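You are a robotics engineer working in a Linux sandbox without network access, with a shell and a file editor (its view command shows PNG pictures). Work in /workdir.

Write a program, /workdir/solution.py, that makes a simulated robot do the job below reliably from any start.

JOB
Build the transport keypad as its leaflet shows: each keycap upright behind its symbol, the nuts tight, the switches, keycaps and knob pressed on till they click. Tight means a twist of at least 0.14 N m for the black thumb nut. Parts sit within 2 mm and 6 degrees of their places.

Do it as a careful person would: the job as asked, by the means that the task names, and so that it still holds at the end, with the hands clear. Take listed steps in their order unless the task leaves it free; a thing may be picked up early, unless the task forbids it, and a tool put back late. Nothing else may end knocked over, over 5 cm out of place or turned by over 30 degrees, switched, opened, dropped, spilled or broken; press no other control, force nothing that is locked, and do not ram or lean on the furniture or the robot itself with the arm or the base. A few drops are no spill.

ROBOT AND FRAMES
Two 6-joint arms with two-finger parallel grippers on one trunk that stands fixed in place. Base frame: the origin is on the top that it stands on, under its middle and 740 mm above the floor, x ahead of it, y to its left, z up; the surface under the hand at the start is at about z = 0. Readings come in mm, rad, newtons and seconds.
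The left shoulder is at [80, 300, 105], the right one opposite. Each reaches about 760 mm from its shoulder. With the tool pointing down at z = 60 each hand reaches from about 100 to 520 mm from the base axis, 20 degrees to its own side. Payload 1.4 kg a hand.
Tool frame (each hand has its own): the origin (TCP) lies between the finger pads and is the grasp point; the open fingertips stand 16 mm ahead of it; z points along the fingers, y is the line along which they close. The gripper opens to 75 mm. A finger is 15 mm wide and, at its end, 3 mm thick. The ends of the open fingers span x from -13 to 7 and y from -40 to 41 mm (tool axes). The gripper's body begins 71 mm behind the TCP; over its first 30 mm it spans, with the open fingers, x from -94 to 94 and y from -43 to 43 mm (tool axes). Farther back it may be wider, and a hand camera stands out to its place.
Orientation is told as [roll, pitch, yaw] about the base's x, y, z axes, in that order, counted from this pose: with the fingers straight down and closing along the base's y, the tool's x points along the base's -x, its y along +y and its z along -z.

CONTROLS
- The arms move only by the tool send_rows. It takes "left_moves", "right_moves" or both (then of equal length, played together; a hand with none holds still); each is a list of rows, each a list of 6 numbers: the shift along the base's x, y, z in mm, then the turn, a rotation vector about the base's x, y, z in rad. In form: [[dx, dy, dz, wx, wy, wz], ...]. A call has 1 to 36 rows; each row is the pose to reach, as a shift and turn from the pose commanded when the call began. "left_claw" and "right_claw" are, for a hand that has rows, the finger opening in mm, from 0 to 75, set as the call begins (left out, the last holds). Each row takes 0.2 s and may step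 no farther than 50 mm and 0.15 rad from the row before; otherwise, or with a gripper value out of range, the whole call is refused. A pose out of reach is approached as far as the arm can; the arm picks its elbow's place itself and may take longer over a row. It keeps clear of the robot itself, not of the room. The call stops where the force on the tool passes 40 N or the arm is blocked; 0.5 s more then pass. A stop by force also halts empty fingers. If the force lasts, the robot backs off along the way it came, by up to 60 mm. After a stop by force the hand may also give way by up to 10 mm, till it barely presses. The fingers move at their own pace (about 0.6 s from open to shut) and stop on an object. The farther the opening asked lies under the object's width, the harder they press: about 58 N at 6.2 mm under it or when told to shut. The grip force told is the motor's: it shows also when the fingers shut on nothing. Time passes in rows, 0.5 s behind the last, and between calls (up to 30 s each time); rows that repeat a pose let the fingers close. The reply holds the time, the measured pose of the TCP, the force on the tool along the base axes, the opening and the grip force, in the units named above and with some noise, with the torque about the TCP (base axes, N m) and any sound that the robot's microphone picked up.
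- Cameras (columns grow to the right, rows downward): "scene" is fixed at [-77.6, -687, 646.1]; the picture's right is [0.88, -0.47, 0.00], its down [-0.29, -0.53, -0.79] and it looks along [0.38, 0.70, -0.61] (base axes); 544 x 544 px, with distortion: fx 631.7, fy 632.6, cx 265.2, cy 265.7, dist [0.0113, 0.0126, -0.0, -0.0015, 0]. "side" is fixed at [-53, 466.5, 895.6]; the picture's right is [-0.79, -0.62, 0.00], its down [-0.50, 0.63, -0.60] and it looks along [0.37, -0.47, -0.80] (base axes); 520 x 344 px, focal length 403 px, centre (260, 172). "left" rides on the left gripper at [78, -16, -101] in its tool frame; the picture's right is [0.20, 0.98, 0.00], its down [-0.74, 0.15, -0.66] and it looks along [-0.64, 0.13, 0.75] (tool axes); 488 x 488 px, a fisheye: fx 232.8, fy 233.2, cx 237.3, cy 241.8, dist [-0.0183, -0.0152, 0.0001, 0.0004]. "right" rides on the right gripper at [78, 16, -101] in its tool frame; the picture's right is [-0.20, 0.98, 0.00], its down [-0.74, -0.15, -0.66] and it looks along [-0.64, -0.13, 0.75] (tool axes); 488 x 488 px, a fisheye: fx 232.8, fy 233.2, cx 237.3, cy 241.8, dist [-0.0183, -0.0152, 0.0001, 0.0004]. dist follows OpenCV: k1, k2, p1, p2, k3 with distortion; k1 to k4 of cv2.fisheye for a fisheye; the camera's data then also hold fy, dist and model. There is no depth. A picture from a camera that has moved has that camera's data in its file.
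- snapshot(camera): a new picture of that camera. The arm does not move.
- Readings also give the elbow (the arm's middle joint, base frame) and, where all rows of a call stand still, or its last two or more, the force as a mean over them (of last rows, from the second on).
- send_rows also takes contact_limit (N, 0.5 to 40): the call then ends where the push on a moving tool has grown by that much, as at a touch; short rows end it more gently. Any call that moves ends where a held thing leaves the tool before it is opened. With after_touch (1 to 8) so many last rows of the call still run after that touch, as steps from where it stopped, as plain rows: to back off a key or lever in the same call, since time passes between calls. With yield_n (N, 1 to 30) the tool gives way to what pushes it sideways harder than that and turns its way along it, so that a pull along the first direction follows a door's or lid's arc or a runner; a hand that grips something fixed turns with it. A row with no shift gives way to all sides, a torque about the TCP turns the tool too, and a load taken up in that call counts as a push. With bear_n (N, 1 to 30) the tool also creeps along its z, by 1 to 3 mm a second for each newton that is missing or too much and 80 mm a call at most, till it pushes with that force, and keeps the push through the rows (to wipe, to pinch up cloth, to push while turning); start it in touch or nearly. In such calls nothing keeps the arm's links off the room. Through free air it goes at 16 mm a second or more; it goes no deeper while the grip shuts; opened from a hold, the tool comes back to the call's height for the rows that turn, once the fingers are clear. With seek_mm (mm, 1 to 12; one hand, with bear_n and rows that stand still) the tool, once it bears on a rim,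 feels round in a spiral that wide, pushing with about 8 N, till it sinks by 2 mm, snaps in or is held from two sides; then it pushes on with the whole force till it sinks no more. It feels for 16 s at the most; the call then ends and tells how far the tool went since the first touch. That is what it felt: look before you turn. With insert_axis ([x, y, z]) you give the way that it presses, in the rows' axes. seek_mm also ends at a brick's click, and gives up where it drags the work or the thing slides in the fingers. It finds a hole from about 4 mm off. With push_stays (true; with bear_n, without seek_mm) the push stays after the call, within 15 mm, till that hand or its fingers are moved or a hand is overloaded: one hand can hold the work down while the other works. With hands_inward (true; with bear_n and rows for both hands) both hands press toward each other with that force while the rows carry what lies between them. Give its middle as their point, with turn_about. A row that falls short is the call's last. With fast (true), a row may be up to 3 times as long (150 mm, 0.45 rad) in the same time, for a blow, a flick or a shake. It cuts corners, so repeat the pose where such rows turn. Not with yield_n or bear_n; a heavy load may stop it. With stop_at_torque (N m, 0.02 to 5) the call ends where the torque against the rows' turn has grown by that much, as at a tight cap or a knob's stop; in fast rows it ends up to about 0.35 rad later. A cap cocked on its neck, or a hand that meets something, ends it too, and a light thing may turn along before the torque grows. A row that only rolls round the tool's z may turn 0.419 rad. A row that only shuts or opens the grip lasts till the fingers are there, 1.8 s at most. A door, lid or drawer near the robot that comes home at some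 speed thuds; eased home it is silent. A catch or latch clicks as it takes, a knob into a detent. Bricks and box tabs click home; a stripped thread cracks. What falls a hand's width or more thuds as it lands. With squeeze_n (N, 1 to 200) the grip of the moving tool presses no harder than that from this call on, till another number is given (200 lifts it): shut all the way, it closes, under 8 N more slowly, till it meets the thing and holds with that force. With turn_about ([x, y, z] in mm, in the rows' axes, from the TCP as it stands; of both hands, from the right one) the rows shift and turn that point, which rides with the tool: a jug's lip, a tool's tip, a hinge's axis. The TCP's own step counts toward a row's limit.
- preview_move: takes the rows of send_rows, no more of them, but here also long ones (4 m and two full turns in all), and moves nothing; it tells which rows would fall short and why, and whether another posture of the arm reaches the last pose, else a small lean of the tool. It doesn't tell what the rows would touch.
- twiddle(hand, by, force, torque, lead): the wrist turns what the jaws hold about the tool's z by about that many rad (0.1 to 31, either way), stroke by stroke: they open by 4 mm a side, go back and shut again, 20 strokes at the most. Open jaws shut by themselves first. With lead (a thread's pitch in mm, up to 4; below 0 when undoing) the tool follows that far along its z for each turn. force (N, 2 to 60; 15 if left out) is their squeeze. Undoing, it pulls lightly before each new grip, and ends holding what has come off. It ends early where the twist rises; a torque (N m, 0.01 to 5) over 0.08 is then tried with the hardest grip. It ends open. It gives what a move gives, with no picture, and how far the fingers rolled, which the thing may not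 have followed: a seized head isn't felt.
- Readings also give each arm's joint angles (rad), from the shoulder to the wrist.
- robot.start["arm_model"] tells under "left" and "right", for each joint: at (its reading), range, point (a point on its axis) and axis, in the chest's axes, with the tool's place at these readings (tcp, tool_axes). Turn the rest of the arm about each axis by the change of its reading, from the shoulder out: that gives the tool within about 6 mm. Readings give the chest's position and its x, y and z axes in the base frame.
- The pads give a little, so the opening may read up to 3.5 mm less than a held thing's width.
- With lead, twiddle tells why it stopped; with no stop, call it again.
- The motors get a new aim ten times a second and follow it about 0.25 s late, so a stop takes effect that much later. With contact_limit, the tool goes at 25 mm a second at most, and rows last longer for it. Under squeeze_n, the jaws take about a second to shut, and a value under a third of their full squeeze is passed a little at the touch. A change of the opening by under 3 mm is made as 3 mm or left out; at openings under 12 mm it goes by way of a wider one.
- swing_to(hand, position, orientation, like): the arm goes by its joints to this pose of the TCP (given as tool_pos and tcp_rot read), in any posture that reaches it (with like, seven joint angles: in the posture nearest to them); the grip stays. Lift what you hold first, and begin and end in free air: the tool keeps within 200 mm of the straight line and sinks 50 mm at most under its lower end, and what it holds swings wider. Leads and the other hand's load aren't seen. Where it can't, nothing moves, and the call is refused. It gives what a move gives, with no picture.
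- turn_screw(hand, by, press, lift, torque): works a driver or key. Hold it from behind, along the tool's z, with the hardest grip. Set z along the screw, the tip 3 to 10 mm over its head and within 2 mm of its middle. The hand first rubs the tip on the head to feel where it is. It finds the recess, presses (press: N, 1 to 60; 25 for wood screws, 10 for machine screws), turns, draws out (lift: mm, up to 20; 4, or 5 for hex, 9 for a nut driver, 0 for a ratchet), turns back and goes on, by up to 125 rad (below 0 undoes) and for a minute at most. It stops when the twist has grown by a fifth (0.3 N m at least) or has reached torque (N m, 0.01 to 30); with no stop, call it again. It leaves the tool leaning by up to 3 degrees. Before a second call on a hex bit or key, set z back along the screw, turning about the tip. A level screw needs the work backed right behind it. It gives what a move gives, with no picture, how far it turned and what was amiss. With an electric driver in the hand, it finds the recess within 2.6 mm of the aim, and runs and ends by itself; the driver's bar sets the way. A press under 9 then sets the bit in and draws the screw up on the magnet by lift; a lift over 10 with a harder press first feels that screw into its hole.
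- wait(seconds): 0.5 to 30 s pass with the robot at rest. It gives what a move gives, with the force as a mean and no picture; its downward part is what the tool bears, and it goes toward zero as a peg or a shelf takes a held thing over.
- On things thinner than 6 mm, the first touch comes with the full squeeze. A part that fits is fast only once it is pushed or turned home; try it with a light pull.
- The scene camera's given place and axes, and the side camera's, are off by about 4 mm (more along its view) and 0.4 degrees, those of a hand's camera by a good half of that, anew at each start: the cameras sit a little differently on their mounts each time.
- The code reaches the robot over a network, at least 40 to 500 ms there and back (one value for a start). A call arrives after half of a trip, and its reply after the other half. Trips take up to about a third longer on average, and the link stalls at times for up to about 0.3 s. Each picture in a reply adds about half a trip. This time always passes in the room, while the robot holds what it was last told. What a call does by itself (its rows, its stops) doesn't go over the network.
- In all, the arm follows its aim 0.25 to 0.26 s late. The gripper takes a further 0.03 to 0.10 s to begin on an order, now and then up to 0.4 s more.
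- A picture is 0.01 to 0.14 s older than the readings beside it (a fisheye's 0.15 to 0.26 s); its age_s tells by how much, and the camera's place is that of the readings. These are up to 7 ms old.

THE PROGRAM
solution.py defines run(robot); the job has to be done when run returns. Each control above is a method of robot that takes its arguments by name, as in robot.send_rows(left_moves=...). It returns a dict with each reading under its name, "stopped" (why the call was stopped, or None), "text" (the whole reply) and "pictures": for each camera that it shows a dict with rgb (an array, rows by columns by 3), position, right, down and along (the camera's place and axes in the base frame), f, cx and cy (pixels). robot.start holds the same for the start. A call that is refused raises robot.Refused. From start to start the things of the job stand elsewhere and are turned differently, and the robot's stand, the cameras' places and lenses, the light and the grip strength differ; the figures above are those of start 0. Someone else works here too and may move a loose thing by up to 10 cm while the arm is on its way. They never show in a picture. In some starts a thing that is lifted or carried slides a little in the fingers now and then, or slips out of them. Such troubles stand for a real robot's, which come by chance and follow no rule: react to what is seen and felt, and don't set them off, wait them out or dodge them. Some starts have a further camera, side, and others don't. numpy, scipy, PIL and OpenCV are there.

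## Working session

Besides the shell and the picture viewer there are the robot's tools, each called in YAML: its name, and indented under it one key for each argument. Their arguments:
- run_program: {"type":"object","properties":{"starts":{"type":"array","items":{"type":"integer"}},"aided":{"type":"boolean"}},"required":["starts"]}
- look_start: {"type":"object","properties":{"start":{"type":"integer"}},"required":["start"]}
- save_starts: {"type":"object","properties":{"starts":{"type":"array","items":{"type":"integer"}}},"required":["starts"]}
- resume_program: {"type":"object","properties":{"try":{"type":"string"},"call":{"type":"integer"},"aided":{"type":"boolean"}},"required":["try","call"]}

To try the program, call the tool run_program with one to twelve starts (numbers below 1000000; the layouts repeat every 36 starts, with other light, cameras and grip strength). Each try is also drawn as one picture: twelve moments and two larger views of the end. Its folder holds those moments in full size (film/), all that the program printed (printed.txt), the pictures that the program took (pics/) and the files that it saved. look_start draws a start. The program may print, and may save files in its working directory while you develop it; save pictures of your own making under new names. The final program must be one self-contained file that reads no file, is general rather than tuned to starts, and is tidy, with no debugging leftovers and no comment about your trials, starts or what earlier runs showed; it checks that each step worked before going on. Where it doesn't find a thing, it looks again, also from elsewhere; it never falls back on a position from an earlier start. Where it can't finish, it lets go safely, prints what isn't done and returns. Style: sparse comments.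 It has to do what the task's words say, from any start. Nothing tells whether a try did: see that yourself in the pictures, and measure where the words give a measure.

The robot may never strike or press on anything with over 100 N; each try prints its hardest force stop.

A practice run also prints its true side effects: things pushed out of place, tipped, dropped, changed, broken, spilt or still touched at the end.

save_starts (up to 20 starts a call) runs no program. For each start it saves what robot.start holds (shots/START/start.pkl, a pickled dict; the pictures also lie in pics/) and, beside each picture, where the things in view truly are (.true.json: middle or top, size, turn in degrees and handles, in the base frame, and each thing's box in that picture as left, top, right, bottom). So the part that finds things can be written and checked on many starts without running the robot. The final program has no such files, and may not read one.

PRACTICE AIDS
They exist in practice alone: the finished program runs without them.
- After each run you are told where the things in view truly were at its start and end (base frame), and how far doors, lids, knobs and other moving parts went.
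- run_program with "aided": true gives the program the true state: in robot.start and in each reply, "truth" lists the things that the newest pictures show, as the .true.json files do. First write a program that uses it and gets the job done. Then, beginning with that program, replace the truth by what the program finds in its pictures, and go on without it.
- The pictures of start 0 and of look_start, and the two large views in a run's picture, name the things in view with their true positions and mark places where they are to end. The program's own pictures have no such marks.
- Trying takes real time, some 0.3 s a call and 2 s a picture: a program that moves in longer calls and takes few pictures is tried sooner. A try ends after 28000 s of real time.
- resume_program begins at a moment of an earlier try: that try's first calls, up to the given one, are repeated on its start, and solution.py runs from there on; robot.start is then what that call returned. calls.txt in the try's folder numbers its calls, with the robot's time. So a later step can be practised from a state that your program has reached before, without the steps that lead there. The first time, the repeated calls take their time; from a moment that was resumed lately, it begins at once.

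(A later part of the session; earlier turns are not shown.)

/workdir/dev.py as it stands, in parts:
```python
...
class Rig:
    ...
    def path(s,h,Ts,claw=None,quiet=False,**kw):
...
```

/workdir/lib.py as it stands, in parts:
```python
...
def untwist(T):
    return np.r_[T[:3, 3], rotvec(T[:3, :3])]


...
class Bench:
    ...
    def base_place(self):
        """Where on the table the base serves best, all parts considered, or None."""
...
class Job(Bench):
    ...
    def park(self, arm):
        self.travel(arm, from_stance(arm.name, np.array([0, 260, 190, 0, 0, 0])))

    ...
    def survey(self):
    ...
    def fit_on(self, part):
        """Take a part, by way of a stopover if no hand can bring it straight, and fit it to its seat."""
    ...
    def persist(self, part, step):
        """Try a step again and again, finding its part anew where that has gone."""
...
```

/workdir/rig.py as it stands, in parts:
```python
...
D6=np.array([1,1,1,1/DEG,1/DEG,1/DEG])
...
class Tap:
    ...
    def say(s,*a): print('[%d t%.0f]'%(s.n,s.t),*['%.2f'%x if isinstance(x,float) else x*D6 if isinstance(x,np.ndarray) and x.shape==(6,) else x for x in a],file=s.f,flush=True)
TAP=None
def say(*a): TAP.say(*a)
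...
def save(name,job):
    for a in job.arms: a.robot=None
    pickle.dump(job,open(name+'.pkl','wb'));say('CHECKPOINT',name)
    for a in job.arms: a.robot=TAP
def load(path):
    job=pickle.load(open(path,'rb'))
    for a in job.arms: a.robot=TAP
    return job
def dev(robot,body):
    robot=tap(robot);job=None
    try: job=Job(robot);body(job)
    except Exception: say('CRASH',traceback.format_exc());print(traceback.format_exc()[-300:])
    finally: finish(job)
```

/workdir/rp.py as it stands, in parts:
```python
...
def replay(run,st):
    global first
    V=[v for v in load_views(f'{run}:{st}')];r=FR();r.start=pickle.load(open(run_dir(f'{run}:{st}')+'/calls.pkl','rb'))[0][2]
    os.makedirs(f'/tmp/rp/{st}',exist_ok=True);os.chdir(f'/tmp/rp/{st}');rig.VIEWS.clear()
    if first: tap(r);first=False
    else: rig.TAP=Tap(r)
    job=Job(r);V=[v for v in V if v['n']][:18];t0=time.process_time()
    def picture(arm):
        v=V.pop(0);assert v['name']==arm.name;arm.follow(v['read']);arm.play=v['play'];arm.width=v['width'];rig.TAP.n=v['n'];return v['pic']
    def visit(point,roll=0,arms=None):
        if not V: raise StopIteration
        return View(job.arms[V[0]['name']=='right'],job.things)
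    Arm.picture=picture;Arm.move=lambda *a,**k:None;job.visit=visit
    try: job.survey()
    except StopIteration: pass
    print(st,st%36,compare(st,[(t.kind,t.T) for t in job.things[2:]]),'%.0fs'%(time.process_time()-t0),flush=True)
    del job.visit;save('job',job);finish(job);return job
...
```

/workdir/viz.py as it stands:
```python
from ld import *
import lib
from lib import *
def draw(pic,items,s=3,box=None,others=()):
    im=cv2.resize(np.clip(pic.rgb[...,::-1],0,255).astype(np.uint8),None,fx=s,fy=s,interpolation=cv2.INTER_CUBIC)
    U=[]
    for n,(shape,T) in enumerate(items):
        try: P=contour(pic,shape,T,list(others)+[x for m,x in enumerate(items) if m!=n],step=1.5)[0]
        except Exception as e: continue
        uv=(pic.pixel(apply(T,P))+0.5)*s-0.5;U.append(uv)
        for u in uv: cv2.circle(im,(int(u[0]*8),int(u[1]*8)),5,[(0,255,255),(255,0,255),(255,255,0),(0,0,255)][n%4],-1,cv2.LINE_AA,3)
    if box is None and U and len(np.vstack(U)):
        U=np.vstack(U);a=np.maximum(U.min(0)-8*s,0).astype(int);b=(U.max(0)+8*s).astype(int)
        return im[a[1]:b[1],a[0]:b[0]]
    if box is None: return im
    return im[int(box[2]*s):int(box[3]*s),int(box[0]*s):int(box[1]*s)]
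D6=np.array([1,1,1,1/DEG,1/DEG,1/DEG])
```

```bash
cd /workdir && sed -i "s/V=\[v for v in V if v\['n'\]\]\[:18\]/V=[v for k,v in enumerate(V) if k not in(0,4)][:18]/" rp.py && (python rp.py 16 221 223 > o1.txt 2>&1 &) ; python rp.py 16 229 243; sleep 3; cat o1.txt
cat > solution.py <<'E'
import sys; sys.path.insert(0,'/workdir')
from rig import *
def body(job):
    job.survey();save('survey',job)
    job.persist(job.base,job.set_base);save('base',job)
    for part in [job.board,job.plate,job.switches[0],job.switches[1],job.caps[0],job.caps[1],job.knob,job.nuts[0]]:
        try: job.persist(part,lambda:job.fit_on(part))
        except Stuck as e:
            say('STUCK',e)
            if part.large or job.working.held: break
        part.done=True
        if TAP_T()>1500: break
    job.park(job.working)
import rig
TAP_T=lambda:rig.TAP.t
def run(robot): dev(robot,body)
E
python - <<'E'
import rig,pickle
from rig import *
job=pickle.load(open('/tmp/rp/223/job.pkl','rb'));X=job.base_place();print(None if X is None else untwist(X)*D6)
E
```

```text
229 13 shift L[0. 0.] R[0. 0.] [] 33s
243 27 shift L[0. 0.] R[0. 0.] [] 32s
221 5 shift L[0. 0.] R[0. 0.] [] 37s
223 7 shift L[0. 0.] R[0. 0.] [] 29s
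[ 190.  -15.    0.   -0.   -0. -130.]
```

run_program:
  starts: [221,226,227,236]

```text
start 221: the program ran to its end; ended at 1117 s after 1050 calls; force stops 21, the hardest at 48 N; side effects: pad switch0 is still touched; picture: runs/017_start221/film.png
truly, at the start (base frame, mm): keypad base middle [341.0, 34.0, 20.0], turned 8.0 degrees; circuit board middle [430.0, 503.0, 29.0], turned -58.0 degrees; switch plate middle [385.0, 391.0, 19.0], turned -91.0 degrees; black thumb nut middle [424.0, -120.0, 15.0], turned 175.0 degrees; black thumb nut middle [419.0, -180.0, 15.0], turned 175.0 degrees; key switch middle [298.0, 477.0, 16.0], turned -91.0 degrees; key switch middle [297.0, 439.0, 16.0], turned -90.0 degrees; key switch middle [296.0, 365.0, 16.0], turned -91.0 degrees; key switch middle [295.0, 309.0, 16.0], turned -91.0 degrees; key switch middle [237.0, 449.0, 16.0], turned -91.0 degrees; key switch middle [237.0, 393.0, 16.0], turned -91.0 degrees; key switch middle [252.0, 321.0, 16.0], turned 127.0 degrees; grey keycap middle [243.0, -118.0, 13.0], turned -87.0 degrees; blue keycap middle [324.0, -173.0, 13.0], turned -95.0 degrees; green keycap middle [247.0, -251.0, 13.0], turned -95.0 degrees; white keycap middle [299.0, -273.0, 13.0], turned 21.0 degrees
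truly, at the end (base frame, mm): keypad base middle [163.0, -29.0, 20.0], turned -120.0 degrees; circuit board middle [164.0, -30.0, 30.0], turned -120.0 degrees; switch plate middle [164.0, -30.0, 27.0], turned -120.0 degrees; black thumb nut middle [381.0, -163.0, 15.0], turned -174.0 degrees; black thumb nut middle [387.0, -222.0, 15.0], turned -174.0 degrees; key switch middle [279.0, 299.0, 120.0], turned -90.0 degrees; key switch middle [297.0, 439.0, 16.0], turned -90.0 degrees; key switch middle [296.0, 365.0, 16.0], turned -91.0 degrees; key switch middle [295.0, 309.0, 16.0], turned -91.0 degrees; key switch middle [237.0, 449.0, 16.0], turned -91.0 degrees; key switch middle [237.0, 393.0, 16.0], turned -91.0 degrees; key switch middle [252.0, 321.0, 16.0], turned 127.0 degrees; grey keycap middle [203.0, -194.0, 13.0], turned -77.0 degrees; blue keycap middle [293.0, -233.0, 13.0], turned -84.0 degrees; green keycap middle [232.0, -323.0, 13.0], turned -84.0 degrees; white keycap middle [287.0, -336.0, 13.0], turned 31.0 degrees

start 226: the program ran to its end; ended at 993 s after 528 calls; force stops 0; side effects: pad nut0 is still touched; pad start is still touched; picture: runs/017_start226/film.png
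truly, at the start (base frame, mm): keypad base middle [249.0, 18.0, 20.0], turned -7.0 degrees; circuit board middle [426.0, 433.0, 26.0], turned -161.0 degrees; switch plate middle [319.0, 349.0, 19.0], turned -88.0 degrees; black thumb nut middle [370.0, -190.0, 15.0], turned 174.0 degrees; black thumb nut middle [377.0, -253.0, 15.0], turned 48.0 degrees; key switch middle [243.0, 442.0, 16.0], turned -179.0 degrees; key switch middle [241.0, 387.0, 16.0], turned -90.0 degrees; key switch middle [232.0, 318.0, 16.0], turned -88.0 degrees; key switch middle [234.0, 262.0, 16.0], turned -88.0 degrees; key switch middle [169.0, 400.0, 16.0], turned -88.0 degrees; key switch middle [171.0, 344.0, 16.0], turned -88.0 degrees; key switch middle [173.0, 288.0, 16.0], turned -88.0 degrees; grey keycap middle [202.0, -208.0, 13.0], turned -96.0 degrees; blue keycap middle [269.0, -243.0, 13.0], turned -96.0 degrees; green keycap middle [191.0, -338.0, 13.0], turned 18.0 degrees; white keycap middle [258.0, -354.0, 13.0], turned -96.0 degrees
truly, at the end (base frame, mm): keypad base middle [228.0, 1.0, 20.0], turned 134.0 degrees; circuit board middle [227.0, 0.0, 30.0], turned 134.0 degrees; switch plate middle [227.0, 1.0, 27.0], turned 134.0 degrees; black thumb nut middle [308.0, -82.0, 39.0], turned 12.0 degrees; black thumb nut middle [376.0, -253.0, 15.0], turned 48.0 degrees; key switch middle [286.0, -62.0, 34.0], turned 131.0 degrees; key switch middle [271.0, -45.0, 31.0], turned -136.0 degrees; key switch middle [232.0, 318.0, 16.0], turned -88.0 degrees; key switch middle [234.0, 262.0, 16.0], turned -88.0 degrees; key switch middle [169.0, 400.0, 16.0], turned -88.0 degrees; key switch middle [171.0, 344.0, 16.0], turned -88.0 degrees; key switch middle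 [173.0, 288.0, 16.0], turned -88.0 degrees; grey keycap middle [283.0, -61.0, 44.0], turned -156.0 degrees; blue keycap middle [271.0, -45.0, 41.0], turned 134.0 degrees; green keycap middle [191.0, -338.0, 13.0], turned 18.0 degrees; white keycap middle [258.0, -354.0, 13.0], turned -95.0 degrees
a!='pictures'}));s.t=r.get('time',s.t);return r
           ~~~~~~~~~~~~^^
Refused: row 1 steps farther than a row can; nothing moved

start 227: the program ran to its end; ended at 2000 s after 1493 calls; force stops 4, the hardest at 40 N; side effects: pad start is still touched; picture: runs/017_start227/film.png
truly, at the start (base frame, mm): keypad base middle [340.0, 48.0, 20.0], turned -26.0 degrees; circuit board middle [422.0, 443.0, 28.0], turned 98.0 degrees; switch plate middle [379.0, 333.0, 19.0], turned -87.0 degrees; black thumb nut middle [416.0, -115.0, 15.0], turned -180.0 degrees; black thumb nut middle [436.0, -181.0, 15.0], turned -122.0 degrees; key switch middle [287.0, 413.0, 16.0], turned -87.0 degrees; key switch middle [290.0, 357.0, 16.0], turned -87.0 degrees; key switch middle [311.0, 307.0, 16.0], turned 125.0 degrees; key switch middle [295.0, 245.0, 16.0], turned -87.0 degrees; key switch middle [228.0, 382.0, 16.0], turned -87.0 degrees; key switch middle [231.0, 326.0, 16.0], turned -87.0 degrees; key switch middle [234.0, 270.0, 16.0], turned -87.0 degrees; grey keycap middle [251.0, -149.0, 13.0], turned -90.0 degrees; blue keycap middle [321.0, -177.0, 13.0], turned -90.0 degrees; green keycap middle [251.0, -261.0, 13.0], turned -90.0 degrees; white keycap middle [331.0, -280.0, 13.0], turned 17.0 degrees
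truly, at the end (base frame, mm): keypad base middle [182.0, 84.0, 20.0], turned 156.0 degrees; circuit board middle [172.0, 30.0, 24.0], turned -177.0 degrees; switch plate middle [185.0, 131.0, 11.0], turned 158.0 degrees; black thumb nut middle [378.0, -215.0, 15.0], turned -172.0 degrees; black thumb nut middle [422.0, -209.0, 15.0], turned -118.0 degrees; key switch middle [267.0, 101.0, 15.0], turned -111.0 degrees; key switch middle [290.0, 357.0, 16.0], turned -87.0 degrees; key switch middle [311.0, 307.0, 16.0], turned 125.0 degrees; key switch middle [246.0, 109.0, 15.0], turned -22.0 degrees; key switch middle [228.0, 382.0, 16.0], turned -87.0 degrees; key switch middle [231.0, 326.0, 16.0], turned -87.0 degrees; key switch middle [234.0, 270.0, 16.0], turned -87.0 degrees; grey keycap middle [287.0, -304.0, 119.0], turned 178.0 degrees; blue keycap middle [307.0, -213.0, 13.0], turned -86.0 degrees; green keycap middle [243.0, -302.0, 13.0], turned -86.0 degrees; white keycap middle [324.0, -315.0, 13.0], turned 21.0 degrees

start 236: the program ran to its end; ended at 1800 s after 1344 calls; force stops 0; side effects: pad jog is still touched; picture: runs/017_start236/film.png
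truly, at the start (base frame, mm): keypad base middle [317.0, 51.0, 20.0], turned -171.0 degrees; circuit board middle [422.0, 327.0, 29.0], turned 110.0 degrees; switch plate middle [374.0, 318.0, 19.0], turned -90.0 degrees; black thumb nut middle [399.0, -170.0, 15.0], turned -172.0 degrees; black thumb nut middle [400.0, -246.0, 15.0], turned 68.0 degrees; key switch middle [286.0, 401.0, 16.0], turned -90.0 degrees; key switch middle [286.0, 345.0, 16.0], turned -90.0 degrees; key switch middle [291.0, 302.0, 16.0], turned -46.0 degrees; key switch middle [287.0, 233.0, 16.0], turned -90.0 degrees; key switch middle [238.0, 366.0, 16.0], turned -66.0 degrees; key switch middle [226.0, 317.0, 16.0], turned -90.0 degrees; key switch middle [239.0, 260.0, 16.0], turned -13.0 degrees; grey keycap middle [232.0, -245.0, 13.0], turned -161.0 degrees; blue keycap middle [313.0, -244.0, 13.0], turned -82.0 degrees; green keycap middle [242.0, -350.0, 13.0], turned 76.0 degrees; white keycap middle [328.0, -355.0, 13.0], turned -82.0 degrees
truly, at the end (base frame, mm): keypad base middle [185.0, -109.0, 20.0], turned -140.0 degrees; circuit board middle [185.0, -110.0, 30.0], turned -140.0 degrees; switch plate middle [185.0, -110.0, 27.0], turned -140.0 degrees; black thumb nut middle [401.0, -177.0, 15.0], turned -170.0 degrees; black thumb nut middle [406.0, -253.0, 15.0], turned 71.0 degrees; key switch middle [251.0, -53.0, 31.0], turned 130.0 degrees; key switch middle [234.0, -68.0, 31.0], turned -49.0 degrees; key switch middle [291.0, 302.0, 16.0], turned -46.0 degrees; key switch middle [287.0, 233.0, 16.0], turned -90.0 degrees; key switch middle [238.0, 366.0, 16.0], turned -66.0 degrees; key switch middle [226.0, 317.0, 16.0], turned -90.0 degrees; key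 switch middle [239.0, 260.0, 16.0], turned -13.0 degrees; grey keycap middle [251.0, -53.0, 41.0], turned -139.0 degrees; blue keycap middle [234.0, -68.0, 41.0], turned -140.0 degrees; green keycap middle [252.0, -363.0, 13.0], turned 79.0 degrees; white keycap middle [338.0, -365.0, 13.0], turned -80.0 degrees
```

```bash
cd /workdir && grep -E "==|!!|STUCK|CRASH|# (touch|lowered|clicked|seated|nut|stroke)" runs/017_start226/out.txt | cut -c1-130 | head -90
```

```text
[39 t109] == set_base cpu37
[39 t109] == move_to base [235.  30.   0.   0.   0. 150.] cpu41
[39 t109] == pick right base (np.int64(0), np.int64(0)) cpu41
[50 t133] == set_down right [235.  30.   0.   0.   0. 150.] cpu42
[64 t154] == fit_on board cpu42
[64 t154] == pick left board (np.int64(0), np.int64(194)) cpu43
[88 t198] # lowered board -0.45 [-0.76  0.48 -0.4   0.06  0.06 -0.08]
[92 t202] # seated board True [-0.66  0.43 -0.08  0.02  0.08 -0.06]
[92 t202] == fit_on plate cpu47
[92 t202] == pick left plate (np.int64(0), np.int64(13)) cpu47
[113 t239] # lowered plate -0.39 [ 0.17  0.01 -0.39 -0.05  0.09  0.13]
[117 t244] # seated plate True [ 0.52  0.14  0.16 -0.05 -0.01 -0.  ]
[117 t244] == fit_on switch cpu51
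[117 t244] == pick left switch (np.int64(0), np.int64(0)) cpu51
[129 t261] # touch switch -2.15
[149 t288] # lowered switch 1.02 [ 0.29 -0.19  1.02 -0.07 -0.1   0.01]
[152 t293] # clicked switch [-0.14  0.03  0.74 -0.3   0.25  0.09]
[156 t298] # seated switch True [ 0.11 -0.13  0.54  0.02 -0.02  0.33]
[156 t298] == fit_on switch cpu52
[156 t298] == pick left switch (np.int64(0), np.int64(0)) cpu52
[168 t315] # touch switch -1.48
[189 t343] # lowered switch -2.27 [-0.13  0.16 -2.28 -0.12 -0.21 -0.02]
[192 t347] # clicked switch [ 0.1   0.3  -2.07  0.02 -0.03 -0.09]
[196 t352] # seated switch True [ 0.23 -0.14  1.2   0.04  0.   -0.12]
[196 t352] == fit_on grey cpu53
[196 t352] == pick right grey (np.int64(0), np.int64(2)) cpu53
[207 t370] # touch grey -0.68
[227 t397] # lowered grey 2.44 [-0.05  0.35  2.44 -0.26 -0.01 -0.03]
[231 t404] # clicked grey [ 0.27  0.9   0.98  0.68 -0.34 -0.14]
[235 t409] # seated grey True [ 0.06  0.06  1.59 -0.05  0.04  0.15]
[235 t409] == fit_on blue cpu55
[235 t409] == pick right blue (np.int64(0), np.int64(2)) cpu55
[245 t424] # touch blue -0.57
[264 t451] # lowered blue 1.93 [ 0.64  0.28  1.93 -0.07 -0.05  0.17]
[268 t458] # clicked blue [ 0.33  0.95  1.01  0.38 -0.16  0.32]
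[272 t462] # seated blue True [ 0.2   0.24  0.33 -0.06  0.05  0.01]
[272 t462] == fit_on knob cpu57
[272 t462] == pick right knob (np.int64(19), np.int64(0)) cpu57
[286 t481] # touch knob 0.19
[304 t506] # lowered knob 1.88 [ 0.12  0.52  1.88  0.21 -0.19  0.13]
[308 t513] # clicked knob [-0.18  0.31  0.96  0.15 -0.4  -0.25]
[312 t518] # seated knob True [ 0.08  0.01  0.74 -0.07 -0.    0.04]
[312 t518] == fit_on nut cpu58
[312 t518] == pick right nut (np.int64(6), np.int64(0)) cpu58
[324 t536] # touch nut -0.51
[340 t557] # lowered nut 4.42 [-0.02  0.33  4.42  0.25 -0.21  0.09]
[340 t557] == screw right nut cpu60
[342 t564] # stroke True 3.05 0
[346 t572] # nut 5.09 [236.74  25.67   0.04  -0.01   0.05 149.3 ]
[355 t592] # stroke True 0.16 0
[359 t599] # nut 5.09 [236.74  25.67   0.04  -0.01   0.05 149.3 ]
[368 t619] # stroke True -1.77 0
[372 t626] # nut 5.09 [236.74  25.67   0.04  -0.01   0.05 149.3 ]
[381 t646] # stroke True 0.85 0
[385 t654] # nut 5.09 [236.74  25.67   0.04  -0.01   0.05 149.3 ]
[391 t670] # stroke True 0.70 0
[395 t677] # nut 5.09 [236.74  25.67   0.04  -0.01   0.05 149.3 ]
[400 t693] # stroke True 0.41 0
[404 t700] # nut 5.09 [236.74  25.67   0.04  -0.01   0.05 149.3 ]
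[409 t716] # stroke True 0.22 0
[413 t723] # nut 5.09 [236.74  25.67   0.04  -0.01   0.05 149.3 ]
[418 t739] # stroke True -0.25 0
[422 t746] # nut 5.09 [236.74  25.67   0.04  -0.01   0.05 149.3 ]
[431 t766] # stroke True -0.74 0
[435 t773] # nut 5.09 [236.74  25.67   0.04  -0.01   0.05 149.3 ]
[440 t788] # stroke True 1.04 0
[444 t796] # nut 5.09 [236.74  25.67   0.04  -0.01   0.05 149.3 ]
[448 t810] # stroke True -1.04 0
[452 t818] # nut 5.09 [236.74  25.67   0.04  -0.01   0.05 149.3 ]
[457 t833] # stroke True 0.22 0
[461 t840] # nut 5.09 [236.74  25.67   0.04  -0.01   0.05 149.3 ]
[469 t859] # stroke True -1.55 0
[473 t866] # nut 5.09 [236.74  25.67   0.04  -0.01   0.05 149.3 ]
[478 t882] # stroke True 0.54 0
[482 t889] # nut 5.09 [236.74  25.67   0.04  -0.01   0.05 149.3 ]
[491 t909] # stroke True -2.08 0
[495 t916] # nut 5.09 [236.74  25.67   0.04  -0.01   0.05 149.3 ]
[503 t935] # stroke True -1.48 0
[507 t942] # nut 5.09 [236.74  25.67   0.04  -0.01   0.05 149.3 ]
[512 t957] # stroke True 0.54 0
[516 t965] # nut 5.09 [214.36  22.8    0.05  -0.01   0.05 139.33]
[525 t989] # stroke True 0.30 0
[527 t992] CRASH Traceback (most recent call last):
    say('==',name,*[getattr(x,'kind',getattr(x,'name',untwist(x) if isinstance(x,np.ndarray) else x)) for x in a],'cpu%.0f'%time.p
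    say('==',name,*[getattr(x,'kind',getattr(x,'name',untwist(x) if isinstance(x,np.ndarray) else x)) for x in a],'cpu%.0f'%time.p
```

View /workdir/runs/017_start226/film.png

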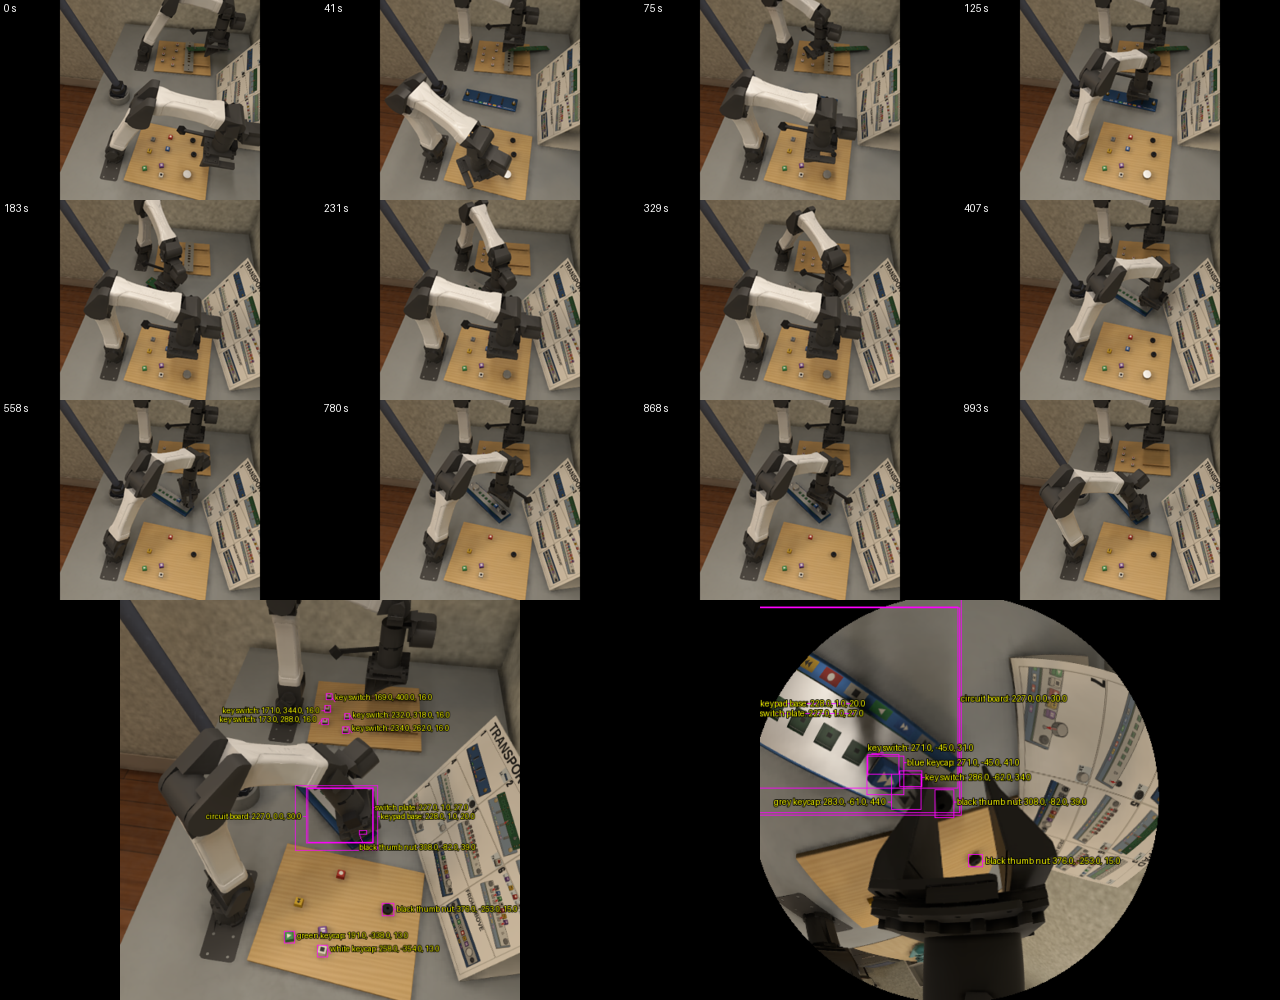

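```bash
cd /workdir && awk -F'[][ ]' '$2>=338 && $2<=372' runs/017_start226/out.txt | cut -c1-190; python show.py -s 17:226 346 359 385
```

```text
[338 t555] r 1  [334.6 -27.1  56. ] y105.2 t0.1 F [0.5 0.4 0.8] Tz -0.02 w 20.80 16.10
[339 t556] r 1  [334.9 -26.7  54.1] y105.5 t0.5 F [3.1 4.  5. ] Tz -0.04 w 20.80 16.60
[340 t557] r 1  [334.9 -26.7  53.5] y105.4 t0.3 F [1.  1.2 6.4] Tz 0.06 w 20.80 16.50
[340 t557] # lowered nut 4.42 [-0.02  0.33  4.42  0.25 -0.21  0.09]
[340 t557] == screw right nut cpu60
[341 t558] r 1  [335.  -27.1  53.5] y105.4 t0.4 F [-0.6 -1.7  5.3] Tz -0.02 w 20.80 16.30
[342 t564] r 25 {'torque': 0.2} [333.2 -25.9  52.2] y-71.6 t1.8 F [ 0.7 -0.1  3.6] Tz 0.05 w 20.80 15.80
[342 t564] # stroke True 3.05 0
[343 t565] r 1  [333.3 -26.1  51.8] y-71.6 t1.8 F [ 0.7 -0.8  5.3] Tz 0.03 w 20.80 16.50
[344 t567] r 3 {'claw': 38.0} [333.5 -26.3  52.3] y-71.6 t1.8 F [0.3 0.4 0. ] Tz 0.00 w 37.70 0.00
[345 t572] r 18 {'fast': 1} [337.    3.2  48.3] y158.4 t7.3 F [-0.2  7.2  2.5] Tz -0.18 w 37.40 0.00 heard: pop
[346 t572]   fit base 0.84 184 s18 [-4.21  3.7  -1.47  0.22  0.37 -1.02] sd [1.59 1.67 0.63] 0.26s
[346 t572]   fit plate 0.94 151 s3 [ 0.21  0.17  0.09  0.08  0.21 -0.09] sd [0.21 0.2  0.23] 0.05s
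[346 t572]   fit nut 0.67 41 s1 [-0.02 -0.12  2.09  0.03  0.02  0.02] sd [0.24 0.3  1.82] 0.03s
[346 t572] # nut 5.09 [236.74  25.67   0.04  -0.01   0.05 149.3 ]
[347 t574] r 3  [338.  -31.6  51.1] y157.2 t1.6 F [-0.1  4.7  3. ] Tz -0.06 w 37.40 0.00
[348 t575] r 1  [337.3 -33.7  51.2] y157.2 t0.9 F [0.1 4.  2.2] Tz -0.06 w 37.40 0.00
[349 t576] r 1  [334.2 -40.1  51.3] y156.7 t1.3 F [0.1 2.8 0.1] Tz -0.04 w 37.40 0.00
[350 t577] r 1  [334.3 -39.9  51.5] y156.3 t1.7 F [-2.3 -1.6 -2.3] Tz 0.02 w 37.70 0.00
[351 t578] r 1  [334.9 -39.3  54.4] y156.4 t1.7 F [2.7 3.9 0.9] Tz -0.01 w 37.70 0.10
[352 t580] r 1  [335.2 -38.9  54.8] y156.7 t1.8 F [3.8 3.5 0.3] Tz -0.03 w 37.70 0.10
[353 t583] r 5 {'n': 14, 'claw': 0.0} [335.  -43.4  55.2] y156.5 t3.0 F [0.3 0.4 0. ] Tz 0.00 w 0.00 17.90
[354 t584] r 1  [335.7 -36.9  53. ] y156.4 t1.2 F [-1.1 -1.1 -0.1] Tz -0.01 w 0.00 17.30
[355 t592] r 33 {'torque': 0.2} [333.6 -34.7  49.3] y-72.6 t1.0 F [2.8 2.2 0.7] Tz 0.08 w 0.00 17.90
[355 t592] # stroke True 0.16 0
[356 t593] r 1  [333.3 -34.7  49. ] y-72.5 t1.0 F [ 1.5 -0.1  0.4] Tz 0.02 w 0.00 18.70
[357 t595] r 3 {'claw': 38.0} [334.1 -34.1  49. ] y-72.5 t1.1 F [ 0.1 -0.5 -0.1] Tz 0.00 w 38.00 0.10
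[358 t599] r 18 {'fast': 1} [336.4 -33.1  48.1] y156.1 t0.8 F [1.9 2.4 0.1] Tz -0.02 w 38.00 0.00
[359 t599]   fit base 0.17 16 s16 [-2.59 -3.38 -0.34 -0.04  0.11 -2.86] sd [1.61 1.68 0.62] 0.22s
[359 t599]   fit plate 0.37 52 s180 [  0.28 -15.31  -0.12  -0.15   0.21  -9.37] sd [1.6  1.66 0.63] 0.19s
[359 t599]   fit nut 0.20 10 s11 [-3.52  5.28 -1.48  0.04  0.01 -1.39] sd [1.61 2.36 1.18] 0.03s
[359 t599] # nut 5.09 [236.74  25.67   0.04  -0.01   0.05 149.3 ]
[360 t601] r 1  [335.9 -33.5  52.3] y156.5 t0.4 F [-1.  -1.3 -0.9] Tz 0.00 w 38.00 0.10
[361 t602] r 1  [336.5 -32.7  55.6] y156.5 t0.2 F [ 1.1  0.4 -0.4] Tz 0.04 w 38.00 0.00
[362 t603] r 1  [336.2 -32.6  55.5] y156.5 t0.2 F [0.2 1.1 0.3] Tz 0.00 w 38.00 0.20
[363 t604] r 1  [334.8 -33.5  55. ] y157.0 t0.1 F [-0.3 -1.1  0.4] Tz 0.01 w 38.00 0.10
[364 t606] r 1  [335.2 -33.5  56. ] y156.6 t0.0 F [-1.1 -0.7 -0.7] Tz 0.01 w 38.00 0.10
[365 t606] r 1  [335.3 -33.1  55.4] y156.5 t0.0 F [-1.6 -1.2 -0.6] Tz -0.01 w 38.00 0.00
[366 t610] r 5 {'n': 14, 'claw': 0.0} [335.2 -32.8  54.6] y156.5 t0.2 F [0.2 0.6 0.2] Tz -0.02 w 0.00 2.90
[367 t611] r 1  [335.6 -32.3  52.7] y156.6 t0.3 F [-0.8  0.3  0.8] Tz 0.00 w 0.00 3.50
[368 t619] r 33 {'torque': 0.2} [335.5 -32.2  47.4] y-72.2 t0.5 F [0.6 0.7 1.1] Tz 0.04 w 0.00 3.40
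[368 t619] # stroke True -1.77 0
[369 t620] r 1  [335.5 -32.4  47.4] y-72.2 t0.6 F [ 0.9  0.5 -0.1] Tz 0.00 w 0.00 3.00
[370 t622] r 3 {'claw': 38.0} [335.5 -32.6  48.1] y-72.2 t0.6 F [-0.6 -0.4 -0.5] Tz 0.01 w 38.00 0.00
[371 t626] r 18 {'fast': 1} [335.7 -33.9  47.6] y156.1 t0.6 F [2.  2.4 0. ] Tz 0.00 w 38.00 0.10
[372 t626]   fit base 0.19 18 s20 [-3.26 -4.23 -0.25 -0.03  0.09 -4.94] sd [2.21 2.26 0.67] 0.23s
[372 t626]   fit plate 0.22 36 s41 [-5.08 10.26 -0.5   0.12 -0.01  5.07] sd [2.2  2.25 0.67] 0.21s
[372 t626]   fit nut 0.22 12 s6 [-3.38  6.23 -0.88  0.02 -0.   -1.69] sd [2.21 3.29 1.57] 0.04s
[372 t626] # nut 5.09 [236.74  25.67   0.04  -0.01   0.05 149.3 ]
```

```bash
cd /workdir && for s in 221 227 236; do echo "---- $s"; grep -E "==|!!|STUCK|CRASH|# (touch|lowered|clicked|seated)" runs/017_start$s/out.txt | cut -c1-110 | sed 's/np.int64//g' | grep -v "== pick\|== fit_on" | head -32; done
```

```text
---- 221
[39 t98] == set_base cpu39
[39 t98] == move_to base [ 160.  -30.    0.   -0.   -0. -120.] cpu44
[46 t112] == set_down left [ 160.  -30.    0.   -0.   -0. -120.] cpu45
[77 t162] # lowered board -1.76 [ 0.18 -0.02 -1.74  0.17 -0.02  0.04]
[81 t166] # seated board True [ 0.33 -0.45 -0.13 -0.02 -0.08  0.  ]
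[102 t197] # lowered plate -0.14 [-0.16 -0.24 -0.14 -0.01  0.06 -0.07]
[106 t201] # seated plate True [-0.37 -0.2   0.16  0.02  0.01 -0.02]
[117 t215] # touch switch -1.34
[133 t233] # lowered switch 2.77 [-0.3  -0.6   2.77  0.01 -0.   -0.01]
[152 t250] # lowered switch 1.03 [ 0.19  0.01  1.03  0.07 -0.1   0.1 ]
[169 t266] # lowered switch 0.80 [ 0.43  1.5   0.8   0.2  -0.27 -0.07]
[187 t283] # lowered switch 1.25 [ 0.34 -1.06  1.26  0.19 -0.11  0.27]
[206 t301] # lowered switch -1.37 [ 0.83  1.74 -1.33  1.15 -0.21 -0.02]
[225 t319] # lowered switch 6.47 [0.66 0.97 6.5  0.35 0.46 0.05]
[233 t330] !! the switch does not go on; trying again
[246 t340] # lowered switch 3.30 [ 0.54  0.65  3.3   0.28 -0.19  0.39]
[265 t360] # lowered switch 6.85 [-0.1   0.21  6.85  0.25 -0.21 -0.02]
[280 t376] # lowered switch 6.97 [-0.44  0.62  6.96 -0.02 -0.06 -0.05]
[296 t392] # lowered switch 6.81 [ 0.77 -0.16  6.82  0.2  -0.03  0.05]
[316 t412] # lowered switch 7.45 [-0.8   0.2   7.45  0.47 -0.14 -0.32]
[337 t433] # lowered switch 7.63 [-0.08 -0.09  7.65 -0.02  0.44 -0.05]
[345 t444] !! the switch does not go on; trying again
[360 t456] # lowered switch 7.28 [-0.3  -0.04  7.29  0.08  0.1   0.32]
[379 t474] # lowered switch 7.71 [ 0.4   0.45  7.71  0.15 -0.07 -0.17]
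[398 t494] # lowered switch 6.90 [-0.78  1.54  6.91  0.73  0.05 -0.17]
[419 t514] # lowered switch 8.64 [ 0.46 -0.7   8.65  0.28  0.15 -0.14]
[438 t534] # lowered switch 8.58 [-0.3  -0.47  8.57  0.03 -0.09  0.03]
[457 t552] # lowered switch 8.80 [ 0.84  0.89  8.82  0.17  0.14 -0.09]
[465 t562] !! the switch does not go on; trying again
[478 t573] # lowered switch 9.01 [-0.43 -0.43  9.02  0.16  0.08 -0.03]
[497 t592] # lowered switch 8.69 [-0.41 -0.42  8.72 -0.    0.33  0.  ]
[516 t610] # lowered switch 8.53 [ 0.24  0.46  8.52 -0.1  -0.1   0.01]
---- 227
[39 t109] == set_base cpu41
[39 t109] == move_to base [250.  30.   0.   0.   0. 160.] cpu44
[50 t132] == set_down right [250.  30.   0.   0.   0. 160.] cpu45
[88 t193] # lowered board -0.34 [ 0.14  0.88 -0.34 -0.07  0.01 -0.07]
[92 t197] # seated board True [ 0.11  0.46  0.01  0.01  0.05 -0.03]
[109 t228] # lowered plate -0.19 [-0.05  0.4  -0.19  0.04 -0.   -0.01]
[113 t232] # seated plate True [ 0.43  0.29  0.22 -0.04 -0.01 -0.07]
[124 t247] # touch switch -1.54
[146 t274] # lowered switch 0.50 [-0.04 -0.18  0.5  -0.13 -0.04 -0.03]
[149 t279] # clicked switch [ 0.15 -0.39  0.95 -0.03  0.49 -0.24]
[153 t284] # seated switch True [ 0.17 -0.17  0.81  0.04 -0.   -0.45]
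[166 t300] # touch switch -1.22
[185 t322] # lowered switch -1.23 [-0.64 -0.35 -1.24 -0.57  0.39 -0.01]
[202 t343] # lowered switch 4.12 [-0.44 -0.52  4.11 -0.23  0.48  0.07]
[219 t365] # lowered switch -0.08 [-0.35 -1.2  -0.1  -0.29  0.24  0.06]
[236 t386] # lowered switch 2.66 [ 0.18  0.09  2.64 -0.39  0.42  0.09]
[257 t412] # lowered switch 3.17 [ 0.27 -0.01  3.14 -0.43  0.15 -0.02]
[276 t435] # lowered switch 1.23 [-0.84 -0.22  1.22 -0.18  0.04  0.19]
[284 t448] !! the switch does not go on; trying again
[298 t463] # lowered switch 12.22 [ 2.72  6.03 12.23  0.22 -0.04 -0.25]
[313 t480] # lowered switch 1.34 [ 3.25  5.71  1.2  -1.52  0.72  0.09]
[332 t504] # lowered switch 10.50 [ 1.32  1.66 10.31 -2.02  1.31  0.22]
[353 t530] # lowered switch 11.85 [11.61 35.86 11.97  1.89  0.66 -0.84]
[374 t555] # lowered switch 13.45 [35.17 75.57 13.51  2.03 -0.76 -0.52]
[399 t588] # lowered switch -1.15 [29.6  75.91 -1.26  0.68  0.2  -0.36]
[407 t604] !! the switch does not go on; trying again
[426 t625] # lowered switch -1.63 [32.1  76.16 -1.69  1.01 -0.32  0.1 ]
[451 t660] # lowered switch -2.07 [34.06 79.35 -2.07  1.48 -0.42 -0.23]
[475 t693] # lowered switch 0.34 [32.2  76.26  0.34  1.36 -0.48 -0.09]
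[498 t725] # lowered switch 0.45 [31.1  76.23  0.5   1.66 -0.64  0.02]
[521 t756] # lowered switch 0.81 [21.8  61.5   0.86  1.43 -0.55  0.03]
[544 t784] # lowered switch 1.53 [19.54 59.32  1.56  1.31 -0.56 -0.01]
---- 236
[39 t116] == set_base cpu46
[39 t116] == move_to base [ 205.  -60.    0.   -0.   -0. -150.] cpu50
[45 t133] == set_down left [ 205.  -60.    0.   -0.   -0. -150.] cpu51
[79 t188] # lowered board 1.09 [ 0.06  0.54  1.07  0.39  0.03 -0.1 ]
[83 t193] # seated board True [ 1.05  0.11 -0.18 -0.03 -0.04 -0.21]
[103 t232] # lowered plate 0.06 [ 0.21  0.05  0.06  0.03 -0.16  0.19]
[107 t237] # seated plate True [-0.18  0.15  0.15 -0.05  0.01  0.08]
[118 t254] # touch switch -1.74
[134 t278] # lowered switch -0.90 [-0.53  0.72 -0.9   1.09  0.2  -0.14]
[136 t281] # clicked switch [-0.62  0.44 -1.35  1.49  0.16 -0.57]
[140 t286] # seated switch True [-0.09 -0.06 -0.52  0.03 -0.04 -0.02]
[151 t303] # touch switch -1.06
[168 t327] # lowered switch -1.30 [-0.38 -0.3  -1.3   0.05  0.1  -0.11]
[171 t332] # clicked switch [-0.16 -0.11 -1.48  0.81  0.17  0.02]
[175 t337] # seated switch True [-0.2   0.02 -0.57  0.   -0.06 -0.08]
[186 t354] # touch grey -0.46
[208 t382] # lowered grey 3.25 [ 0.14 -0.07  3.25 -0.04  0.3  -0.09]
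[212 t388] # clicked grey [ 0.19 -0.21  2.31 -0.3   0.47 -0.21]
[216 t393] # seated grey True [-0.02 -0.1   0.73  0.01  0.03  0.44]
[226 t407] # touch blue -0.42
[245 t432] # lowered blue 3.23 [-0.23 -0.08  3.23 -0.86  0.75 -0.07]
[249 t438] # clicked blue [-0.43  0.17  2.6  -1.66  1.03 -0.11]
[253 t443] # seated blue True [-0.04  0.04  1.28 -0.01  0.02 -0.06]
[265 t462] # touch knob -0.07
[283 t489] # lowered knob 6.82 [ 0.82 -1.19  6.76 -0.59 -0.38 -0.14]
[303 t513] # lowered knob 5.40 [ 1.13 -1.03  5.35 -0.36 -0.26  0.07]
[326 t540] # lowered knob -0.64 [-0.07 -4.13 -0.77 -1.29 -0.23  0.09]
[345 t562] # lowered knob 2.15 [ 1.68 -5.62  2.05 -1.69 -0.23  0.05]
[365 t586] # lowered knob 4.83 [ 1.26 -5.13  4.71 -1.39 -0.22  0.12]
[385 t610] # lowered knob 5.64 [ 0.29 -4.61  5.51 -1.29 -0.25 -0.04]
[393 t620] !! the knob does not go on; trying again
[406 t636] # lowered knob 5.30 [ 0.79 -3.46  5.17 -1.18 -0.21 -0.  ]
```

```bash
cd /workdir && awk -F'[][ ]' '$2>=106 && $2<=158' runs/017_start221/out.txt | cut -c1-170 | sed 's/  */ /g'
```

```text
[106 t201] fit base 0.83 320 s1 [ 0.16 -0.48 0.16 0.14 -0.06 -0.11] sd [0.55 0.55 0.4 ] 0.09s
[106 t201] fit plate 0.95 514 s2 [-0.45 -0.26 0.31 0.09 0.01 -0.03] sd [0.43 0.42 0.25] 0.07s
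[106 t201] # seated plate True [-0.37 -0.2 0.16 0.02 0.01 -0.02]
[106 t201] == fit_on switch cpu53
[106 t201] == pick left switch (np.int64(0), np.int64(0)) cpu53
[107 t207] l 24 {'claw': 27.2} [295.9 472.6 50.3] y-1.4 t0.2 F [1.1 0.2 0.6] Tz 0.02 w 27.60 0.10
[108 t207] fit rack 0.95 201 s1 [ 0.04 0.54 0.41 0.03 -0.15 -0.02] sd [0.61 0.56 0.57] 0.05s
[108 t207] # unlike switch [0.3]
[108 t207] fit switch 0.82 62 s1 [ 0.19 -0.26 0.32 0.08 0.03 -0.04] sd [0.25 0.28 0.31] 0.03s
[109 t209] l 5 [295.3 474.5 40.5] y-0.9 t0.6 F [-0.2 -0.6 0.6] Tz -0.04 w 27.60 0.10
[110 t209] fit switch 0.70 55 s0 [-0.09 0.19 -0.02 -0. -0. -0.1 ] sd [0.24 0.23 0.29] 0.05s
[111 t210] l 1 [294.6 475.8 31.5] y-0.8 t0.2 F [ 0.5 -0.4 0.1] Tz 0.01 w 27.60 0.00
[112 t211] l 1 [294.2 475.6 28.8] y-0.9 t0.2 F [ 0.1 -0.8 0.1] Tz 0.00 w 27.60 0.10
[113 t212] l 1 [295. 475.8 26.8] y-0.8 t0.2 F [-0.5 0. 0.8] Tz -0.04 w 27.60 0.10
[114 t212] l 1 [294.7 475.6 23.5] y-1.0 t0.2 F [ 2.4 1.2 -0.5] Tz 0.01 w 27.60 0.00
[115 t213] l 1 [295.3 475.5 23.3] y-0.9 t0.3 F [2.4 0.4 3.3] Tz 0.00 w 27.60 0.00
[116 t214] l 1 [295.2 475.6 22.9] y-0.9 t0.3 F [2. 0.7 8.3] Tz 0.00 w 27.60 0.00
[117 t215] l 1 [295.2 475.7 22.7] y-0.9 t0.3 F [-1.2 -0.8 9.7] Tz -0.02 w 27.60 0.20
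[117 t215] # touch switch -1.34
[118 t216] l 1 [295.2 475.1 23.1] y-0.9 t0.2 F [-1.1 -0.3 3.3] Tz 0.00 w 27.40 0.10
[119 t216] l 1 [294.4 474.9 24.2] y-1.1 t0.2 F [-2.2 -1.5 0.6] Tz -0.02 w 27.60 0.00
[120 t217] l 1 [295.2 475.2 26.9] y-1.1 t0.2 F [-0.2 0.1 -0.4] Tz -0.01 w 27.60 0.00
[121 t218] l 1 [295.2 475.4 28.9] y-1.1 t0.4 F [-1.9 -1.1 -1.2] Tz 0.04 w 27.60 0.10
[122 t220] l 6 {'n': 40, 'claw': 0.0} [295.4 475.1 28.8] y-1.0 t0.3 F [0.1 0.4 0.3] Tz 0.00 w 14.40 38.30
[123 t226] l 23 [202.6 46. 71.1] y-119.3 t0.8 F [ 0.3 -0.4 1.1] Tz 0.03 w 14.40 39.00
[124 t226] fit base 0.85 157 s4 [-0.76 -1.24 -0.22 0.01 0.12 -0.26] sd [0.69 0.75 0.55] 0.07s
[124 t226] fit plate 0.94 150 s1 [ 0.17 0.04 -0.36 0.01 0.19 0.05] sd [0.23 0.23 0.36] 0.06s
[124 t226] fit switch 0.54 23 s2 [ 0.7 0.21 0.52 -0.08 0.18 0.04] sd [0.6 0.6 0.62] 0.04s
[125 t227] l 1 [200.4 47.5 51.5] y-119.5 t0.1 F [ 0. -0.1 -0.3] Tz 0.03 w 14.40 39.00
[126 t228] l 1 [200.9 47. 50.3] y-119.7 t0.2 F [ 0.5 -2.4 0.4] Tz 0.02 w 14.40 38.90
[127 t228] l 1 [201.1 47.2 50.2] y-119.8 t0.1 F [ 0.5 0.1 -0.6] Tz -0.01 w 14.40 38.70
[128 t229] l 1 [201.7 46.8 51.2] y-119.7 t0.2 F [-0.6 3.6 -2.3] Tz -0.02 w 14.40 38.50
[129 t230] l 1 [201.9 45.7 51. ] y-119.8 t0.4 F [-0.1 -0.3 0.1] Tz -0.01 w 14.40 38.60
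[130 t231] l 1 [201.1 47.6 48.6] y-119.8 t0.1 F [ 0.1 -0.2 0.4] Tz -0.01 w 14.40 38.50
[131 t232] l 1 [200.9 47.8 48.3] y-119.8 t0.0 F [-0.3 0.7 1.6] Tz 0.03 w 14.40 38.60
[132 t232] l 1 [200.9 47.6 48.2] y-119.7 t0.1 F [0.2 0.6 3.1] Tz -0.01 w 14.40 38.80
[133 t233] l 1 [200.9 47.6 48.1] y-119.7 t0.1 F [-1. -0.2 7.4] Tz -0.02 w 14.40 38.90
[133 t233] # lowered switch 2.77 [-0.3 -0.6 2.77 0.01 -0. -0.01]
[134 t234] l 2 [200.6 47.5 47.7] y-119.6 t0.1 F [-0.6 1.3 6.9] Tz -0.01 w 14.40 38.90
[135 t235] l 2 [199.9 47.2 47.4] y-119.6 t0.3 F [ 0.3 0.9 11.8] Tz -0.04 w 14.40 39.00
[136 t236] l 2 [199.8 46.9 46.6] y-119.6 t0.4 F [ 0.5 2.1 15.9] Tz -0.02 w 14.40 38.40
[137 t237] l 4 [200. 46.7 44.6] y-119.8 t0.7 F [ 0.5 0.4 20.4] Tz -0.03 w 14.20 38.20
[138 t239] l 4 [202.3 46.1 44.4] y-119.9 t0.5 F [ 0.7 -2.3 1.1] Tz 0.00 w 14.20 38.00 stops so far: 1, the hardest at 40 N stopped in row 3 (left hand): the force on 
[139 t239] l 1 [202.3 45.9 44.2] y-119.9 t0.4 F [ 0.5 -0.4 1.5] Tz -0.01 w 14.20 38.40 stops so far: 1, the hardest at 40 N
[140 t240] l 1 [202.2 46.1 44.5] y-119.9 t0.4 F [-0.4 0.7 1.4] Tz 0.03 w 14.20 38.40 stops so far: 1, the hardest at 40 N
[141 t242] l 6 [199.7 47.3 62.5] y-120.0 t0.6 F [ 0.6 -0.5 -0.6] Tz 0.04 w 14.20 38.10 stops so far: 1, the hardest at 40 N
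[142 t242] fit base 0.85 134 s0 [ 0.4 -0.25 0.17 -0.03 -0.06 -0.03] sd [0.58 0.63 0.45] 0.07s
[142 t242] fit plate 0.96 159 s10 [-0.25 0.64 -0.26 -0.08 0.06 -0.15] sd [0.2 0.22 0.33] 0.05s
[142 t242] fit switch 0.58 25 s5 [ 0.45 0.56 0.48 -0.23 0.01 0.12] sd [0.47 0.39 0.6 ] 0.04s
[143 t243] l 1 [200. 47.8 54.9] y-119.8 t0.2 F [ 0.9 -0.3 0.9] Tz 0.02 w 14.20 37.80 stops so far: 1, the hardest at 40 N
[144 t244] l 1 [201. 46.6 53.1] y-119.9 t0.6 F [-0.1 -0.2 0.6] Tz 0.01 w 14.20 38.70 stops so far: 1, the hardest at 40 N
[145 t245] l 1 [200.6 47.5 50.6] y-119.9 t0.1 F [-0.8 1.5 -0.2] Tz -0.01 w 14.20 38.30 stops so far: 1, the hardest at 40 N
[146 t245] l 1 [200.8 47.6 50.6] y-119.9 t0.2 F [-0.4 0.8 -0.5] Tz -0.02 w 14.20 37.90 stops so far: 1, the hardest at 40 N
[147 t246] l 1 [200.9 47.5 50.8] y-119.9 t0.2 F [ 0.3 1.5 -0.1] Tz 0.04 w 14.20 37.80 stops so far: 1, the hardest at 40 N
[148 t247] l 1 [201.8 46.3 49.2] y-119.6 t0.6 F [-0.7 0.4 0.5] Tz 0.01 w 14.20 37.80 stops so far: 1, the hardest at 40 N
[149 t248] l 1 [201.1 47.2 47.2] y-119.6 t0.4 F [-0.2 0.2 0.2] Tz 0.03 w 14.20 37.80 stops so far: 1, the hardest at 40 N
[150 t248] l 1 [201. 47.2 46.5] y-119.9 t0.3 F [-0.3 0.7 1.7] Tz -0.01 w 14.20 38.70 stops so far: 1, the hardest at 40 N
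[151 t249] l 1 [201.2 47.3 46.2] y-119.8 t0.4 F [ 0.8 -0.6 4.3] Tz 0.00 w 14.20 37.40 stops so far: 1, the hardest at 40 N
[152 t250] l 1 [201.2 47.2 45.9] y-119.8 t0.4 F [ 0. -2.7 9.2] Tz 0.02 w 14.20 37.90 stops so far: 1, the hardest at 40 N
[152 t250] # lowered switch 1.03 [ 0.19 0.01 1.03 0.07 -0.1 0.1 ]
[153 t251] l 2 [200.9 46.9 45.7] y-119.9 t0.3 F [0.7 0.1 8. ] Tz 0.06 w 14.20 38.40 stops so far: 1, the hardest at 40 N
[154 t252] l 2 [200.6 46.8 45.3] y-120.0 t0.3 F [ 0.3 -0.6 12.9] Tz 0.00 w 14.20 38.60 stops so far: 1, the hardest at 40 N
[155 t253] l 2 [200.1 47. 44.8] y-120.0 t0.3 F [-0.4 -0.9 19.1] Tz 0.03 w 14.20 38.60 stops so far: 1, the hardest at 40 N
[156 t254] l 4 [199.5 47.6 43.5] y-120.2 t0.4 F [ 1.2 -1.9 23.2] Tz 0.04 w 14.20 38.10 stops so far: 1, the hardest at 40 N
[157 t256] l 4 [199.1 49. 39.7] y-120.4 t1.1 F [-0.6 -0.2 26.6] Tz 0.02 w 14.20 38.40 stops so far: 1, the hardest at 40 N
[158 t257] l 5 [201.4 47.1 45.7] y-120.5 t0.0 F [-0.5 0.4 2.5] Tz 0.02 w 14.20 38.20 stops so far: 1, the hardest at 40 N
```

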